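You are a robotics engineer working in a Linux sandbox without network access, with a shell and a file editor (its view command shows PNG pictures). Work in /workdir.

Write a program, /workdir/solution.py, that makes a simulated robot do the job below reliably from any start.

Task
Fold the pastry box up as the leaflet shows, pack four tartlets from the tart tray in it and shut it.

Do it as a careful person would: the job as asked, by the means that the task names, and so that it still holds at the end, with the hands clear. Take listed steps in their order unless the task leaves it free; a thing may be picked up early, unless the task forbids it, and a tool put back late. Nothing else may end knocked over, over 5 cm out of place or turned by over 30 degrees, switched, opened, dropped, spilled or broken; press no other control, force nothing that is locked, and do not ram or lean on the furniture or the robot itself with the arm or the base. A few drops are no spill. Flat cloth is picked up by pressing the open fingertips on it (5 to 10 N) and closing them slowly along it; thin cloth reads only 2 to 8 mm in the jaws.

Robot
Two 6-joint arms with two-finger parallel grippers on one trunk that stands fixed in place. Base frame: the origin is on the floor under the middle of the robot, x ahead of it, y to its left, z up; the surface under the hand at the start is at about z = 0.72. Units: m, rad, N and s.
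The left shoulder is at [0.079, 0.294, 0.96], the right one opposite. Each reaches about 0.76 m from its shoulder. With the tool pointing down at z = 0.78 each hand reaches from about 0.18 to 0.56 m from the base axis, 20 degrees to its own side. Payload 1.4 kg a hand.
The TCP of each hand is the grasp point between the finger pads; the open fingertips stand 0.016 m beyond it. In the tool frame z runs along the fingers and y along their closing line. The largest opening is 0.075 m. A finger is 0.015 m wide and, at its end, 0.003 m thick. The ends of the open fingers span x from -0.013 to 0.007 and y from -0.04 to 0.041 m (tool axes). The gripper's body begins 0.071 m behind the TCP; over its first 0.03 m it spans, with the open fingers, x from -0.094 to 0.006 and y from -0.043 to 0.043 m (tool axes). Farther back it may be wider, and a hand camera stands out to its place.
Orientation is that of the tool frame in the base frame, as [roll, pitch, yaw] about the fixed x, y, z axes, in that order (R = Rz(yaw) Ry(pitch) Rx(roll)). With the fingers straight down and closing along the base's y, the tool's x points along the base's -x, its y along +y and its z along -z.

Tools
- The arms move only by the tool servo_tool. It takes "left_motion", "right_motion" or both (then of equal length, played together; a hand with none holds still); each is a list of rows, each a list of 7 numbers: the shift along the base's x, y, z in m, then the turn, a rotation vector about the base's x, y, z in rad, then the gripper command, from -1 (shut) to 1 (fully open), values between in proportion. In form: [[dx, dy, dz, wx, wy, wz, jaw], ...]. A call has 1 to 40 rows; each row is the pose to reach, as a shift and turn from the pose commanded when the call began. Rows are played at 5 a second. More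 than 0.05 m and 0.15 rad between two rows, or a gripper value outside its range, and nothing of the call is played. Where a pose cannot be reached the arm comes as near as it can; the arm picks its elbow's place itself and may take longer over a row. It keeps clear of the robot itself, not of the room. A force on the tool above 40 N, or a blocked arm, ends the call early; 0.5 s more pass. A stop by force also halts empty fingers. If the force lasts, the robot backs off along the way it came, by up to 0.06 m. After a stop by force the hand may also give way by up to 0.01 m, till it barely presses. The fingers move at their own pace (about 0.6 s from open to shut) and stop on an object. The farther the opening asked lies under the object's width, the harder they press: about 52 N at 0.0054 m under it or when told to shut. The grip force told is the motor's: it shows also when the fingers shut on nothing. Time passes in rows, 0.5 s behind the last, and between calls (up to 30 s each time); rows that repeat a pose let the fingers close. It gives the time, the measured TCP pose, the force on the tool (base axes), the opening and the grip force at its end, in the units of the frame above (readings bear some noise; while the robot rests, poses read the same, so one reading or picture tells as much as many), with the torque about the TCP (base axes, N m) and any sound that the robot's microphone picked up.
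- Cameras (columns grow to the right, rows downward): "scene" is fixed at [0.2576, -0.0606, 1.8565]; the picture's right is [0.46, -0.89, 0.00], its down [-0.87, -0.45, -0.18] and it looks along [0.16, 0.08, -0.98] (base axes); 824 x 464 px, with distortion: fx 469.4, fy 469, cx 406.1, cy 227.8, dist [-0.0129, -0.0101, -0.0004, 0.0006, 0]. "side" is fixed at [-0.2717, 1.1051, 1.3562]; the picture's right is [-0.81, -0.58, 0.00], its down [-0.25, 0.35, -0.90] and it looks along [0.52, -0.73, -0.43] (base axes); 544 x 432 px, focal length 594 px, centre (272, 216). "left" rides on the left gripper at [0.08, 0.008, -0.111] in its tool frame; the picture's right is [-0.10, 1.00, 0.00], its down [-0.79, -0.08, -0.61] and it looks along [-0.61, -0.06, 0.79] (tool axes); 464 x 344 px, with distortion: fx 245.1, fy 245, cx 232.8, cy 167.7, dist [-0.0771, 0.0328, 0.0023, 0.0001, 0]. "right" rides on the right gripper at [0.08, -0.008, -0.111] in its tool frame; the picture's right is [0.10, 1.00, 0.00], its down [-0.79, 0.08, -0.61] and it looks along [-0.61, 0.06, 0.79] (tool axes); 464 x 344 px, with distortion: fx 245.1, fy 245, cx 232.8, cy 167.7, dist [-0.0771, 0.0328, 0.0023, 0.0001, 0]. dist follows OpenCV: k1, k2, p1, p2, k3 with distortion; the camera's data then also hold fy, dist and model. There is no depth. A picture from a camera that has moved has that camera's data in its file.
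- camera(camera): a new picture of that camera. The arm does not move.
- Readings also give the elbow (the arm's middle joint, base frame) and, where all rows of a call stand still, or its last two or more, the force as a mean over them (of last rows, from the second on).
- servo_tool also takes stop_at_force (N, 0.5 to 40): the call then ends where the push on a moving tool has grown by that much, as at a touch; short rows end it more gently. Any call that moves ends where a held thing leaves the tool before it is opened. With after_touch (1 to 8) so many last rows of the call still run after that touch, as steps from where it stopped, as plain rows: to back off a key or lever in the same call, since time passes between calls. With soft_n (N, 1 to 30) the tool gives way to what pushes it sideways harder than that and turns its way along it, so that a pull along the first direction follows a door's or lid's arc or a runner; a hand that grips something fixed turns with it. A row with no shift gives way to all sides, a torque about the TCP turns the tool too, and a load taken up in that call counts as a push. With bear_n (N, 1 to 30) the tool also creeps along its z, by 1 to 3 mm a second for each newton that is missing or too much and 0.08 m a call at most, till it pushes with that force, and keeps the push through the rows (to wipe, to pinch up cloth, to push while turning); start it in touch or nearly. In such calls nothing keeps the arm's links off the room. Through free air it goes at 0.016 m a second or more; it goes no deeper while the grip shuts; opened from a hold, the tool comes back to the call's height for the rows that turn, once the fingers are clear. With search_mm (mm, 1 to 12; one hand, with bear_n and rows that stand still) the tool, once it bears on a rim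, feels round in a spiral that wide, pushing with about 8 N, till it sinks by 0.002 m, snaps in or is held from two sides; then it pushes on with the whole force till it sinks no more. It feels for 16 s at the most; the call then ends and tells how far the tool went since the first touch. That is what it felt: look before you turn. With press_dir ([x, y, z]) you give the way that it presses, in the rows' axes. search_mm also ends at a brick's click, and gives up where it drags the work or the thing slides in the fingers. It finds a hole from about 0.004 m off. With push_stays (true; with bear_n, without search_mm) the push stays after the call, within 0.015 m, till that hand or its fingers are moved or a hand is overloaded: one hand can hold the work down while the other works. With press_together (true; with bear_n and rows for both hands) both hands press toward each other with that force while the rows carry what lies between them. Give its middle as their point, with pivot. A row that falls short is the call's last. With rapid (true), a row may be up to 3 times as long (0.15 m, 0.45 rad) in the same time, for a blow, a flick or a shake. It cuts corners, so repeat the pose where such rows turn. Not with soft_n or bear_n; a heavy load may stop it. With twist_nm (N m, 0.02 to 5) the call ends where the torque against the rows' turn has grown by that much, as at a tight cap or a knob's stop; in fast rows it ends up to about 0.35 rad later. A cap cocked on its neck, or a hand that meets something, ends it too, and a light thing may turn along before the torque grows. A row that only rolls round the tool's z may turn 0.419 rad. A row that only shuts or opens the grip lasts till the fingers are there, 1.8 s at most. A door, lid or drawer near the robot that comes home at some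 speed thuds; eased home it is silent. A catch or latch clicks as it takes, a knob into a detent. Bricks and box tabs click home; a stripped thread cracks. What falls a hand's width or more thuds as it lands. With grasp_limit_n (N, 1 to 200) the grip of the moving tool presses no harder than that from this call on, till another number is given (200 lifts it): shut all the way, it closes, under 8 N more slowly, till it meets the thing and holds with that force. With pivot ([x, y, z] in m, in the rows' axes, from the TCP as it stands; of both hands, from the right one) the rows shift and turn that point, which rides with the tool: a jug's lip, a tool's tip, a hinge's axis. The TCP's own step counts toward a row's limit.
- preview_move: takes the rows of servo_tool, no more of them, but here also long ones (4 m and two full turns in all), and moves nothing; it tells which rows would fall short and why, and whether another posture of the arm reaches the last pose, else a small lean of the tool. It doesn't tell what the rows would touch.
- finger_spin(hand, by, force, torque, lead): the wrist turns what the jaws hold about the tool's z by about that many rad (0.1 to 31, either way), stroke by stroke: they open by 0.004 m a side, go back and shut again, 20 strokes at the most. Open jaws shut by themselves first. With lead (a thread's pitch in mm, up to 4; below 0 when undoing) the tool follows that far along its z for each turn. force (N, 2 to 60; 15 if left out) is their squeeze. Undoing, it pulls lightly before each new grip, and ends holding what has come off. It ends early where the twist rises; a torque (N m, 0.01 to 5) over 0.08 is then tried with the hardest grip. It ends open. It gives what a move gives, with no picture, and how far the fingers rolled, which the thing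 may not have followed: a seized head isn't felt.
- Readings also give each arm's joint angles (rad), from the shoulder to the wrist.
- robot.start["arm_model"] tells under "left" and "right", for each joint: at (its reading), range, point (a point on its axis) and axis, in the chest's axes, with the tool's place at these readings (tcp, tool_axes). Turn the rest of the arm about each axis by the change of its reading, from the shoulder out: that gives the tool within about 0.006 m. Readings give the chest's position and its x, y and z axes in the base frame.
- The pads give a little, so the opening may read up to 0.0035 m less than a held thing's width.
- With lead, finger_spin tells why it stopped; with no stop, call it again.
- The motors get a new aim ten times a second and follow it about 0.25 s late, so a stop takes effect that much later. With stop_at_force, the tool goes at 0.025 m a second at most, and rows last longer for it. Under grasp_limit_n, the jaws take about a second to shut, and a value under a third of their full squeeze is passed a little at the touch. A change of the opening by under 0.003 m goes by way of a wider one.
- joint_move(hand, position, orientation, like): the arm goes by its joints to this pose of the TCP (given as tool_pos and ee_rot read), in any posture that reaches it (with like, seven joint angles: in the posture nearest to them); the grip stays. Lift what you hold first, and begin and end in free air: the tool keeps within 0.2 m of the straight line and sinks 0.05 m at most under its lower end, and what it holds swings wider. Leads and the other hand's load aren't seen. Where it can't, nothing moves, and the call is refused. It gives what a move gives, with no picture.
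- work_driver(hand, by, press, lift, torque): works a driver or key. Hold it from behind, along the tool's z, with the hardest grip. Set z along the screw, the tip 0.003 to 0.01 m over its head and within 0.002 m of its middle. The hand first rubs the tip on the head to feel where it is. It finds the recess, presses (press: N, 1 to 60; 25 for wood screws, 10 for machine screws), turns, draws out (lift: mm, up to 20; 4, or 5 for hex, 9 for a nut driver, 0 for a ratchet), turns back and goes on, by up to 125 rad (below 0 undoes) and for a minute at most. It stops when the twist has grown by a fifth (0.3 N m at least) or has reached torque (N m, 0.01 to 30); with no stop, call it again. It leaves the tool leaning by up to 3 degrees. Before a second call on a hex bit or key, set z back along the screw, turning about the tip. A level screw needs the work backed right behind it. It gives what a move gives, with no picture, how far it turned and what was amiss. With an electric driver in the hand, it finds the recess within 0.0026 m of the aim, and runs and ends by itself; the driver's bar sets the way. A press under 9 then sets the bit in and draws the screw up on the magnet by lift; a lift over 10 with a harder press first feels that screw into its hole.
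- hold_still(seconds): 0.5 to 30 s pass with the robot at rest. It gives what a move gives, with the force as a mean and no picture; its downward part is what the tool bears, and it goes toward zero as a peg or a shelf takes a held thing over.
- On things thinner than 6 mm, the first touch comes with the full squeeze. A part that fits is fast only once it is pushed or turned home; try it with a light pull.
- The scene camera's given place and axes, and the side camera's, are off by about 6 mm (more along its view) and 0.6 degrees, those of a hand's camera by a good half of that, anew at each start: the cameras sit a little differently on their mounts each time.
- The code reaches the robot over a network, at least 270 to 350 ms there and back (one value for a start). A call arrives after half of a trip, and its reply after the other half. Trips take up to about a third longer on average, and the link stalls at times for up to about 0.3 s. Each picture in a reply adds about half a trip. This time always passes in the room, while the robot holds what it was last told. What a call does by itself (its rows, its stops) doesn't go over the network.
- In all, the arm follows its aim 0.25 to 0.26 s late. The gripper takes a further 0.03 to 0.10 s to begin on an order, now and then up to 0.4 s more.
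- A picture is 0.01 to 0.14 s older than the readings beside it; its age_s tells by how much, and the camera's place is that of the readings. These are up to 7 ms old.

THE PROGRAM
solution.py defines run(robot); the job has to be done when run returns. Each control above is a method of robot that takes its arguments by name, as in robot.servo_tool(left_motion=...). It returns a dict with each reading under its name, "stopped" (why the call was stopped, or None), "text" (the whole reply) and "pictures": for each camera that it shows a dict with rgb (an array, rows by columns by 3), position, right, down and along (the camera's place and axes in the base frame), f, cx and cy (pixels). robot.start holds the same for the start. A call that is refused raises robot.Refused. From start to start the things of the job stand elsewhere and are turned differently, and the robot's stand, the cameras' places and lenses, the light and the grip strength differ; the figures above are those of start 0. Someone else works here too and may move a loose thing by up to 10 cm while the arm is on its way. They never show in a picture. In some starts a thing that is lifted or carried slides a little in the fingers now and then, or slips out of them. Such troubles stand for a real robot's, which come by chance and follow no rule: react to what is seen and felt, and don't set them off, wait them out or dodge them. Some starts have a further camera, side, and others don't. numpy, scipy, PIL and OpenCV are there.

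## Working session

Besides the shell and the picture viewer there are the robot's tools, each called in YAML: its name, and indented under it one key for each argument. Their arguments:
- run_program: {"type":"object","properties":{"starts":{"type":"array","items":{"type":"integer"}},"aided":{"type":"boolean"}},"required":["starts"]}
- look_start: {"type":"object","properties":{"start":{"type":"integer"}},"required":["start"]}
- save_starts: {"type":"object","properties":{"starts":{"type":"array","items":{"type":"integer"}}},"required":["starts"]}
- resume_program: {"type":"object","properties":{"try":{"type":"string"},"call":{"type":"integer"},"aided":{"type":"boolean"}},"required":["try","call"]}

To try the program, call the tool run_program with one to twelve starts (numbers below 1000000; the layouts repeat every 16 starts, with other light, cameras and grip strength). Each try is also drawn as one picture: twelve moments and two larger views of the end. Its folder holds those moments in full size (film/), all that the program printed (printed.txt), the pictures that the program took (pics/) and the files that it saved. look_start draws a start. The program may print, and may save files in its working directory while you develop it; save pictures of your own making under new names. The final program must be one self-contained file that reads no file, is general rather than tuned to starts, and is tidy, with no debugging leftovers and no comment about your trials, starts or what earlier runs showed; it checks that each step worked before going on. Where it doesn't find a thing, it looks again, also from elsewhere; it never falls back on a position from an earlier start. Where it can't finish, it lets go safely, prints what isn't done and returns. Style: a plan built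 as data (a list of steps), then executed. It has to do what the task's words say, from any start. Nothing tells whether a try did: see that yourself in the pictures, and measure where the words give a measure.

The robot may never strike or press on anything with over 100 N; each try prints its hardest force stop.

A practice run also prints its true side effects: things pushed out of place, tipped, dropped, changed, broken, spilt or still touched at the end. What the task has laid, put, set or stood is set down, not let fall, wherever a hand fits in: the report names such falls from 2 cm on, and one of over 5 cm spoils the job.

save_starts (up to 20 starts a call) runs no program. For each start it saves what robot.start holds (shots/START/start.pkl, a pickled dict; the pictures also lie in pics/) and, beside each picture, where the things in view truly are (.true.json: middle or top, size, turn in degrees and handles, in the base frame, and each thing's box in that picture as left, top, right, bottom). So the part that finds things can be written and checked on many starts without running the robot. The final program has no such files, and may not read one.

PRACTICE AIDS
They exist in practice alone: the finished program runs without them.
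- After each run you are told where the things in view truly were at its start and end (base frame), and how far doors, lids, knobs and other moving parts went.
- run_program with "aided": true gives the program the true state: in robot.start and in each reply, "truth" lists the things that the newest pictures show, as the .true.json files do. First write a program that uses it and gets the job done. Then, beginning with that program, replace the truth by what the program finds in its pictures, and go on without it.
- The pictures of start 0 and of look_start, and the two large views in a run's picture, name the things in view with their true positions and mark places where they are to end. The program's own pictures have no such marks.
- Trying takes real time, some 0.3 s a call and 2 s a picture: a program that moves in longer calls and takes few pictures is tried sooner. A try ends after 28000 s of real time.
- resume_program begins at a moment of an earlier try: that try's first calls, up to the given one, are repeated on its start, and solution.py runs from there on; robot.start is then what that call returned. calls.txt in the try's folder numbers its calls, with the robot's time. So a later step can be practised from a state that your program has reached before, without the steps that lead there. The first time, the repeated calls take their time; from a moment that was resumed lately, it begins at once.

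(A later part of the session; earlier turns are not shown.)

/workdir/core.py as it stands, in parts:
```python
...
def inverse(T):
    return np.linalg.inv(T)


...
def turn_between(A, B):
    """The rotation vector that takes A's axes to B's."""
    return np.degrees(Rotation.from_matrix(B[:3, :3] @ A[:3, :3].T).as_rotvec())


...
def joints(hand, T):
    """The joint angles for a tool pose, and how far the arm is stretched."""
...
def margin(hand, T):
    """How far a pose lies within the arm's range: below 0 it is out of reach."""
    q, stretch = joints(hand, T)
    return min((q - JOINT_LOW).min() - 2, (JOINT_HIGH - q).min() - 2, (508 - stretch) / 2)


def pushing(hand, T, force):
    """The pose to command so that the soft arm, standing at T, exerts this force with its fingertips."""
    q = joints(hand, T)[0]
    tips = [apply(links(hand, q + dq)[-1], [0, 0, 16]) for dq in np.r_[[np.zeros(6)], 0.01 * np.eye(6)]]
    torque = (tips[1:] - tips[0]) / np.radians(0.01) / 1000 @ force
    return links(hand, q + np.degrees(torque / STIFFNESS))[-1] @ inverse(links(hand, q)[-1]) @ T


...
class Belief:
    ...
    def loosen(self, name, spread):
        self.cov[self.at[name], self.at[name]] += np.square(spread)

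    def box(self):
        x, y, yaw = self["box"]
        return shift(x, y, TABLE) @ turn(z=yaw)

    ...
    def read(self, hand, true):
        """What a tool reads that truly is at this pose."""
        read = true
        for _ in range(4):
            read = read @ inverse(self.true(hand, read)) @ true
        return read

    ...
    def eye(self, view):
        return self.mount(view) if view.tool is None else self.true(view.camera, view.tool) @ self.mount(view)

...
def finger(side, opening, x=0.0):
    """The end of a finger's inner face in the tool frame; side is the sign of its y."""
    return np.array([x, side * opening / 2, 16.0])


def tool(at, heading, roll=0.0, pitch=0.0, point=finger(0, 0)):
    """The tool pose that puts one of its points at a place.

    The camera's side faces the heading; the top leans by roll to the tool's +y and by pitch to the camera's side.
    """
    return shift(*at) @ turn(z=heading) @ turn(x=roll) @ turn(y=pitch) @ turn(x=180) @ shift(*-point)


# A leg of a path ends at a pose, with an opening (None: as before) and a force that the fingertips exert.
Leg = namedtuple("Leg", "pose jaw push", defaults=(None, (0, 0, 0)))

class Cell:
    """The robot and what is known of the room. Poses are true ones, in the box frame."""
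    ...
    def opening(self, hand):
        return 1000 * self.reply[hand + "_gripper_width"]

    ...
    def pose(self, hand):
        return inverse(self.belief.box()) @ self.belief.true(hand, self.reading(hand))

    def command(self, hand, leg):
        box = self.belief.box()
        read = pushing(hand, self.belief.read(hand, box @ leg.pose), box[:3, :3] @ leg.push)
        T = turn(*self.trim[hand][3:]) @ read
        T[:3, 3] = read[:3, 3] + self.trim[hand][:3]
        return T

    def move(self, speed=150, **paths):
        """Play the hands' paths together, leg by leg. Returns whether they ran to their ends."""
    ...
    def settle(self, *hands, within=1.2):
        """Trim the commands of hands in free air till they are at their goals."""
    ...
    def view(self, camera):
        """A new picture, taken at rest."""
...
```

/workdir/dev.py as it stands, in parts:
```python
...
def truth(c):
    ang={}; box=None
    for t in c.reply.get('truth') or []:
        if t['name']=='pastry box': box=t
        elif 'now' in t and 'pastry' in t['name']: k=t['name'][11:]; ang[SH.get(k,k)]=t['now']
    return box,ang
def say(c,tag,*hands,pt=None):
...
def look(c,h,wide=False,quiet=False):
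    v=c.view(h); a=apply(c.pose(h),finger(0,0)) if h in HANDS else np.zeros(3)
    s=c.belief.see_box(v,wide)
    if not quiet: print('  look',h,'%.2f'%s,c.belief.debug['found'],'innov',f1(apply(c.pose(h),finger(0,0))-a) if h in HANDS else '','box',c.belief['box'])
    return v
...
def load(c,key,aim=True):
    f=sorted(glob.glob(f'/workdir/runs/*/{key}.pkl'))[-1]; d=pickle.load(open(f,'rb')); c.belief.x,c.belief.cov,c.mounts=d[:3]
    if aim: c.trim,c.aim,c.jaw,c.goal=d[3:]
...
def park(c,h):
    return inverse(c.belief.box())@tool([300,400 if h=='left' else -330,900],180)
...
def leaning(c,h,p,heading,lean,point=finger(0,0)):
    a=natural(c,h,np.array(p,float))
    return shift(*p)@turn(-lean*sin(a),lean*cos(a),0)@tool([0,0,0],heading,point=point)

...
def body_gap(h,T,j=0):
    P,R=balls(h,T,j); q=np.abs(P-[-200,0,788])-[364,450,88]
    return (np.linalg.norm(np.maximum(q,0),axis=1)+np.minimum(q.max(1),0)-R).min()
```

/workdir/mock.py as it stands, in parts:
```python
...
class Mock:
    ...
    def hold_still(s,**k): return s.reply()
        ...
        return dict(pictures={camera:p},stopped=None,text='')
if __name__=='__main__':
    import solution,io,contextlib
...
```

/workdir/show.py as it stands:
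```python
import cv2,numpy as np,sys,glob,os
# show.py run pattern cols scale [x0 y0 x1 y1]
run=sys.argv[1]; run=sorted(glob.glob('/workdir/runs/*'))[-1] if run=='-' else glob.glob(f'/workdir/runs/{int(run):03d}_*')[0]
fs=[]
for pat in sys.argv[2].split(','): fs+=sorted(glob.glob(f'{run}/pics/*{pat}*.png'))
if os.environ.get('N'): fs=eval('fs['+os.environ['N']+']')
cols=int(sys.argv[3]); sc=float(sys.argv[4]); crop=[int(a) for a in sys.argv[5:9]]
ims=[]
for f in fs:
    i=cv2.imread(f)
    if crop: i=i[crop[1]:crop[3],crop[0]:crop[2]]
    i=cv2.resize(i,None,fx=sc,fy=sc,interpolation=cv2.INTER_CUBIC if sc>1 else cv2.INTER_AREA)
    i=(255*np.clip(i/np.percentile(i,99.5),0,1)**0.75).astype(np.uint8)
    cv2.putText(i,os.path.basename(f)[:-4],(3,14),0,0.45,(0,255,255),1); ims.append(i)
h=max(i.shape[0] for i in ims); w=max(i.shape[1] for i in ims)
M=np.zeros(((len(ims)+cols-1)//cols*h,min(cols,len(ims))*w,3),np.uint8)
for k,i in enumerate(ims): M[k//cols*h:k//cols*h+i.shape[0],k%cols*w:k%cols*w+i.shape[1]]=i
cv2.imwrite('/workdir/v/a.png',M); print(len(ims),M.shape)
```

run_program:
  starts: [6]
  aided: true

```text
start 6: the program ran to its end; ended at 109 s after 66 calls; force stops 3, the hardest at 40 N; side effects: none; picture: runs/037_start6/film.png
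truly, at the start (base frame, m): pastry box middle [0.465, 0.142, 0.721], turned -3.0 degrees; tartlet middle [0.422, -0.109, 0.733], turned -98.0 degrees; pastry box inside top [0.465, 0.144, 0.723], turned -3.0 degrees; tartlet middle [0.499, -0.111, 0.733], turned -75.0 degrees; tartlet middle [0.649, -0.132, 0.733], turned -29.0 degrees; tartlet middle [0.573, -0.13, 0.733], turned -52.0 degrees; pastry box left front ear middle [0.359, 0.042, 0.721], turned to 0.0 degrees (shut 90.0, open 0.0); pastry box left side middle [0.365, 0.148, 0.721], turned to 0.0 degrees (shut 90.0, open 0.0); pastry box inner wall middle [0.456, -0.006, 0.721], turned to 0.0 degrees (shut 90.0, open 0.0); pastry box wall top middle [0.457, 0.015, 0.721], turned to 0.0 degrees (shut 90.0, open 0.0); pastry box left back ear middle [0.371, 0.252, 0.721], turned to 0.0 degrees (shut 90.0, open 0.0); tart tray middle [0.536, -0.12, 0.724], turned -98.0 degrees; pastry box front wall middle [0.459, 0.037, 0.721], turned to -0.0 degrees (shut 90.0, open 0.0); pastry box back wall middle [0.47, 0.247, 0.721], turned to -0.0 degrees (shut 90.0, open 0.0); hopper lid middle [0.46, -0.407, 0.736], turned -90.0 degrees; pastry box right front ear middle [0.558, 0.031, 0.721], turned to 0.0 degrees (shut 90.0, open 0.0)
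truly, at the end (base frame, m): pastry box middle [0.52, 0.102, 0.724], turned -28.0 degrees; tartlet middle [0.422, -0.109, 0.733], turned -98.0 degrees; pastry box inside top [0.521, 0.103, 0.726], turned -28.0 degrees; tartlet middle [0.499, -0.111, 0.733], turned -75.0 degrees; tartlet middle [0.649, -0.132, 0.733], turned -29.0 degrees; tartlet middle [0.573, -0.13, 0.733], turned -52.0 degrees; pastry box left side middle [0.436, 0.147, 0.736], turned to 40.9 degrees (shut 90.0, open 0.0); pastry box left back ear middle [0.486, 0.239, 0.734], turned to 0.7 degrees (shut 90.0, open 0.0); pastry box left front ear middle [0.387, 0.054, 0.739], turned to 0.0 degrees (shut 90.0, open 0.0); pastry box back wall middle [0.57, 0.195, 0.722], turned to 0.8 degrees (shut 90.0, open 0.0); pastry box front wall middle [0.471, 0.009, 0.728], turned to 1.6 degrees (shut 90.0, open 0.0); pastry box left lid wing middle [0.538, 0.328, 0.722], turned to 1.5 degrees (shut 90.0, open 0.0); pastry box wall top middle [0.461, -0.01, 0.729], turned to 0.3 degrees (shut 90.0, open 0.0); pastry box inner wall middle [0.45, -0.029, 0.73], turned to 0.1 degrees (shut 90.0, open 0.0); pastry box lid middle [0.617, 0.283, 0.722], turned to 0.7 degrees (shut 90.0, open 0.0); pastry box right side middle [0.609, 0.055, 0.725], turned to 0.0 degrees (shut 90.0, open 0.0)
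truly, parts that move: pastry box left front ear turns from 90 (shut) to 0 (open) degrees: 0 at the start, 0 to 0 on the way, 0 at the end; pastry box left side turns from 90 (shut) to 0 (open) degrees: 0 at the start, 0 to 78.2 on the way, 40.9 at the end; pastry box inner wall turns from 90 (shut) to 0 (open) degrees: 0 at the start, 0 to 0.1 on the way, 0.1 at the end; pastry box wall top turns from 90 (shut) to 0 (open) degrees: 0 at the start, -0.1 to 0.3 on the way, 0.3 at the end; pastry box left back ear turns from 90 (shut) to 0 (open) degrees: 0 at the start, 0 to 0.7 on the way, 0.7 at the end; pastry box front wall turns from 90 (shut) to 0 (open) degrees: -0 at the start, -0 to 1.6 on the way, 1.6 at the end; pastry box back wall turns from 90 (shut) to 0 (open) degrees: -0 at the start, -0 to 6.2 on the way, 0.8 at the end; pastry box right front ear turns from 90 (shut) to 0 (open) degrees: 0 at the start, 0 to 0 on the way, 0 at the end
 l -90.4 28.9 -0.9 F 0 -1 15 w31.8 g11 | box 10 -7 2 y-2 t0 LS14  
roll | l -85.0 32.6 -2.9 F -7 2 13 w31.7 g9 | box 10 -7 1 y-2 t0 LS52  
clamp | l -83.9 32.6 3.4 F 1 -3 14 w23.3 g24 | box 13 -7 1 y-1 t0 LS60  
open | l -98.0 31.6 45.5 F 1 -0 -1 w52.1 | box 24 -6 1 y-1 t0 LS28  
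  look left 0.95 123 innov -11.1 -0.1 0.0 box [465.5 152.7   0. ]
LS 25.33774354242076 27.6
down | l -72.4 27.7 1.8 F 1 -1 18 w51.9 | box 12 -8 1 y-2 t0 LS28  
close | l -86.6 28.9 -1.0 F -1 -0 14 w36.0 g2 | box 12 -8 1 y-1 t0 LS25  
roll | l -83.5 32.1 -3.7 F -6 3 12 w30.4 g14 | box 10 -7 1 y-1 t0 LS62  
clamp | l -81.1 32.3 4.9 F -5 0 16 w18.7 g18 | box 13 -7 1 y-1 t0 LS78  
open | l -98.6 31.5 44.8 F 0 1 -1 w51.9 | box 15 -7 1 y-1 t0 LS57  
  look left 1.00 110 innov -3.2 -2.6 0.3 box [469.  155.9   0.5]
LS 56.28592231466084 57.1
down | l -45.4 29.5 -2.2 F -1 -1 14 w74.9 | box 12 -10 1 y-2 t0 LS57  
th60 23 61 | l -44.6 30.8 -3.8 F -5 2 13 w60.9 | box 10 -10 1 y-2 t0 LS70  
th80 31 54 | l -44.6 30.0 -4.1 F -14 4 20 w53.2 | box 15 -10 1 y-2 t0 LS77  
th100 35 46 | l -42.1 27.9 0.4 F 4 -2 2 w46.7 | box 32 -12 1 y0 t0 LS68 stopped in row 1 (left hand): the force on the tool passed its limit at 40 N (the readings are from after the stop); the commanded pose is now the measured one stops so far: 1, the hardest at 40 N stopped in row 1 (left hand): the force on the tool passed its limit at 40 N (the readings ar
th120 35 36 | l 18.3 8.1 1.2 F -1 0 0 w36.2 | box 112 -17 1 y7 t0 LS43 stopped in row 4 (left hand): the force on the tool passed its limit at 40 N (the readings are from after the stop); the commanded pose is now the measured one stops so far: 2, the hardest at 40 N stopped in row 4 (left hand): the force on the tool passed its limit at 40 N (the readings ar
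th140 35 26 | l 65.4 -6.9 0.6 F -12 3 24 w29.4 g18 | box 154 -34 2 y4 t0 LS37  stops so far: 2, the hardest at 40 N
th160 35 16 | l 103.2 -13.4 16.6 F -23 8 5 w34.5 | box 184 -43 2 y3 t1 LS27 stopped in row 1 (left hand): the force on the tool passed its limit at 40 N (the readings are from after the stop); the commanded pose is now the measured one stops so far: 3, the hardest at 40 N stopped in row 1 (left hand): the force on the tool passed its limit at 40 N (the readings ar
th175 14 11 | l -12.9 13.0 -23.0 F 8 -3 10 w10.7 g2 | box 136 -44 34 y-3 t24 LS24 BW6 LW1 LID3  stops so far: 3, the hardest at 40 N
open | l -59.1 32.8 58.0 F 0 -1 -1 w40.0 | box 51 -54 4 y-29 t2 LS41 FW2 LW2  stops so far: 3, the hardest at 40 N
```

```bash
cd /workdir; cut -c1-150 runs/037_start6/printed.txt | head -22; python3 show.py 37 side 3 1.2 100 100 544 432
```

```text
  look left 0.93 124 innov 0.5 3.8 -2.5 box [452.1 149.8  -1.2]
LS -1.9622712926243555 0.0
down | l -74.0 27.8 -2.0 F 1 -2 19 w55.6 | box 13 -7 1 y-2 t0   
close | l -76.4 28.5 -2.4 F 0 -1 19 w46.4 g9 | box 10 -8 1 y-2 t0   
roll | l -72.5 31.2 -5.1 F 2 -0 17 w18.5 | box 10 -8 1 y-2 t0   
open | l -98.1 30.3 47.2 F 2 -1 -1 w55.5 | box 11 -8 2 y-2 t0   
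  look left 0.94 123 innov 1.6 0.9 -0.4 box [449.6 149.3  -1.3]
LS -1.5828748008159075 0.2
down | l -73.9 27.8 -2.4 F 2 0 21 w55.1 | box 14 -7 2 y-2 t0   
close | l -78.2 29.6 -3.0 F -2 -0 23 w45.8 g4 | box 12 -7 1 y-2 t0   
roll | l -74.5 30.9 -4.8 F 3 -0 18 w22.5 | box 11 -7 1 y-2 t0 LS3  
open | l -100.6 31.5 44.1 F 1 -0 -2 w56.0 | box 13 -6 1 y-2 t0 LS3  
  look left 0.93 120 innov 1.1 0.0 -0.1 box [448.2 149.3  -1.4]
LS 0.13262094903530852 3.0
down | l -74.2 29.2 -2.6 F 2 -2 19 w55.2 | box 14 -6 1 y-2 t0 LS3  
close | l -75.9 29.7 -2.7 F 1 -2 19 w46.6 g12 | box 11 -6 1 y-2 t0 LS3  
roll | l -76.9 31.7 -4.7 F -0 0 16 w29.1 | box 17 -7 1 y-2 t0 LS18  
open | l -98.1 32.9 46.6 F 1 -1 -1 w56.0 | box 19 -6 1 y-2 t0 LS18  
  look left 0.92 120 innov -5.7 -0.8 -0.2 box [453.9 151.   -0.9]
LS 15.925891823564616 18.5
down | l -73.6 28.7 2.1 F 1 -0 16 w51.5 | box 13 -8 1 y-2 t0 LS18  
close | l -90.4 28.9 -0.9 F 0 -1 15 w31.8 g11 | box 10 -7 2 y-2 t0 LS14  
3 (398, 1599, 3)
```

View /workdir/v/a.png

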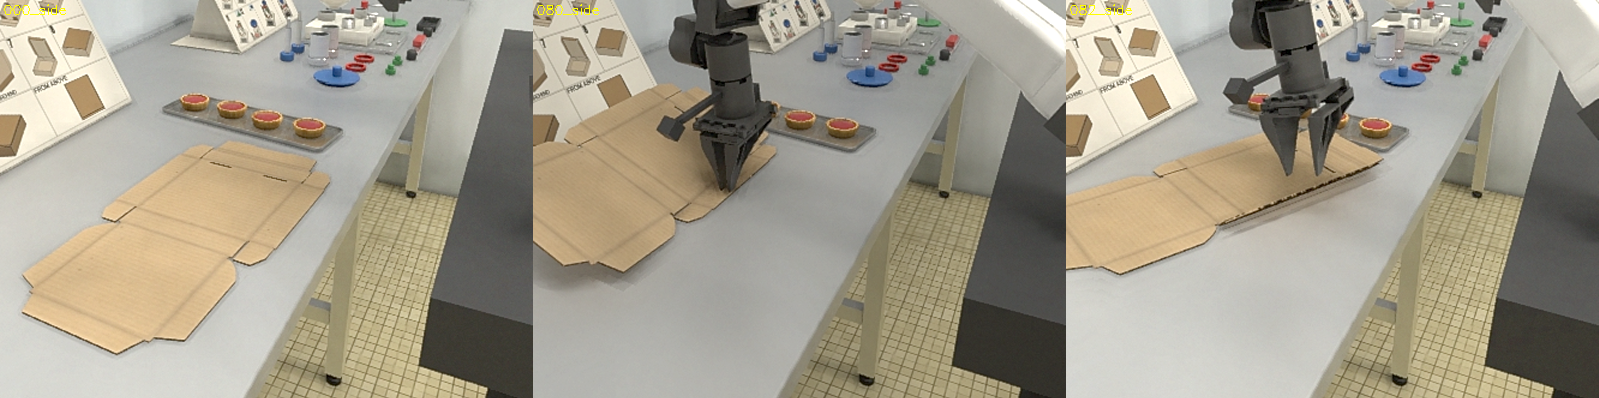

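```bash
cd /workdir; python3 - <<'EOF'
s=open('core.py').read()
s=s.replace('''def pushing(hand, T, force):
    """The pose to command so that the soft arm, standing at T, exerts this force with its fingertips."""''','''def pushing(hand, T, force, point):
    """The pose to command so that the soft arm, standing at T, exerts a force at a point of the tool."""''')
s=s.replace("[-1], [0, 0, 16]) for dq","[-1], point) for dq")
s=s.replace("box[:3, :3] @ leg.push)","box[:3, :3] @ leg.push, leg.point)")
s=s.replace('''and a force that the fingertips exert.
Leg = namedtuple("Leg", "pose jaw push", defaults=(None, (0, 0, 0)))''','''and a force exerted at a tool point.
Leg = namedtuple("Leg", "pose jaw push point", defaults=(None, (0, 0, 0), (0, 0, 16)))''')
open('core.py','w').write(s)
s=open('mock.py').read()
s=s.replace("if __name__=='__main__':","""_cmd=Cell.command
def command(self,hand,leg):
    T=self.belief.read(hand,self.belief.box()@leg.pose); m=margin(hand,T); g=dev.body_gap(hand,T,leg.jaw or 0)-8
    if m<0 or g<0:
        import traceback
        print('!! leg',[f.lineno for f in traceback.extract_stack() if f.filename.endswith('solution.py')],hand,round(m),round(g),joints(hand,T)[0].round(),file=sys.stderr)
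    return _cmd(self,hand,leg)
Cell.command=command
if __name__=='__main__':""")
open('mock.py','w').write(s)
EOF
cat > solution.py <<'EOF'
import sys; sys.path.insert(0,'/workdir')
from dev import *
def run(robot):
    c=Cell(robot); load(c,'cal6',False); h='left'
    # finger shape, seen by the other hand
    c.move(left=[(tool([-60,-10,110],180),40)],right=[(leaning(c,'right',[-80,-170,60],250,48),75)]); c.settle('left','right'); 
    vs=[(c.view('right'),c.pose('left'))]
    c.move(left=[tool([-60,-10,110],100)]); vs.append((c.view('right'),c.pose('left')))
    pickle.dump([(v,inverse(c.belief.eye(v))@c.belief.box()@T) for v,T in vs],open('fing.pkl','wb'))
    c.move(right=[park(c,'right')])
    def T(x,z,lean,w,y=30): return tool([x,y,z],90,lean,point=finger(1,w))
    def ang(): return truth(c)[1].get('LS',0)
    for Pz,N,w0,lean0 in ((22,12,56,-4),(22,20,56,-4),(22,0,56,-4),(28,0,56,-4),(15,0,56,-4),(22,0,56,-7),(22,0,70,-3),(22,8,56,-4)):
        P=(0,0,-Pz); x0=-124+w0; w=w0-5.5
        c.move(left=[(T(x0,40,lean0,w0),w0)],grasp_limit_n=200)
        c.belief.loosen('box',[10,10,3]); look(c,h,quiet=True)
        c.move(left=[T(x0,12,lean0,w0)]); c.settle(h)
        c.move(left=[T(x0,3,lean0,w0),(T(x0,2,lean0,w0),w0,P)],speed=60)
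        print(Pz,N,w0,lean0,'start',ang())
        if N:
            c.move(left=[(T(x0,2,lean0,w),0,P)]*3,speed=40,grasp_limit_n=N); say(c,f'  close',h,pt=finger(1,c.opening(h)))
            c.move(left=[(T(x0,2,5,w),0,P,finger(1,w))],speed=200)
        else:
            c.move(left=[(T(x0,2,lean0,w),w-3,P)],speed=40); say(c,f'  close',h,pt=finger(1,c.opening(h)))
            c.move(left=[(T(x0-2,2,5,w-2),w-7,P,finger(1,w))],speed=200)
        say(c,f'  roll {turn_between(tool([0,0,0],90),c.pose(h))[1]:.1f}',h,pt=finger(1,c.opening(h)))
        c.reply=robot.hold_still(seconds=1.5); print('   then',ang())
        c.move(left=[(T(x0,6,5,w0),w0),T(x0,30,0,w0)],speed=80)
EOF
python3 mock.py 6
```

```text
start 6 calls 51 rows 180
```

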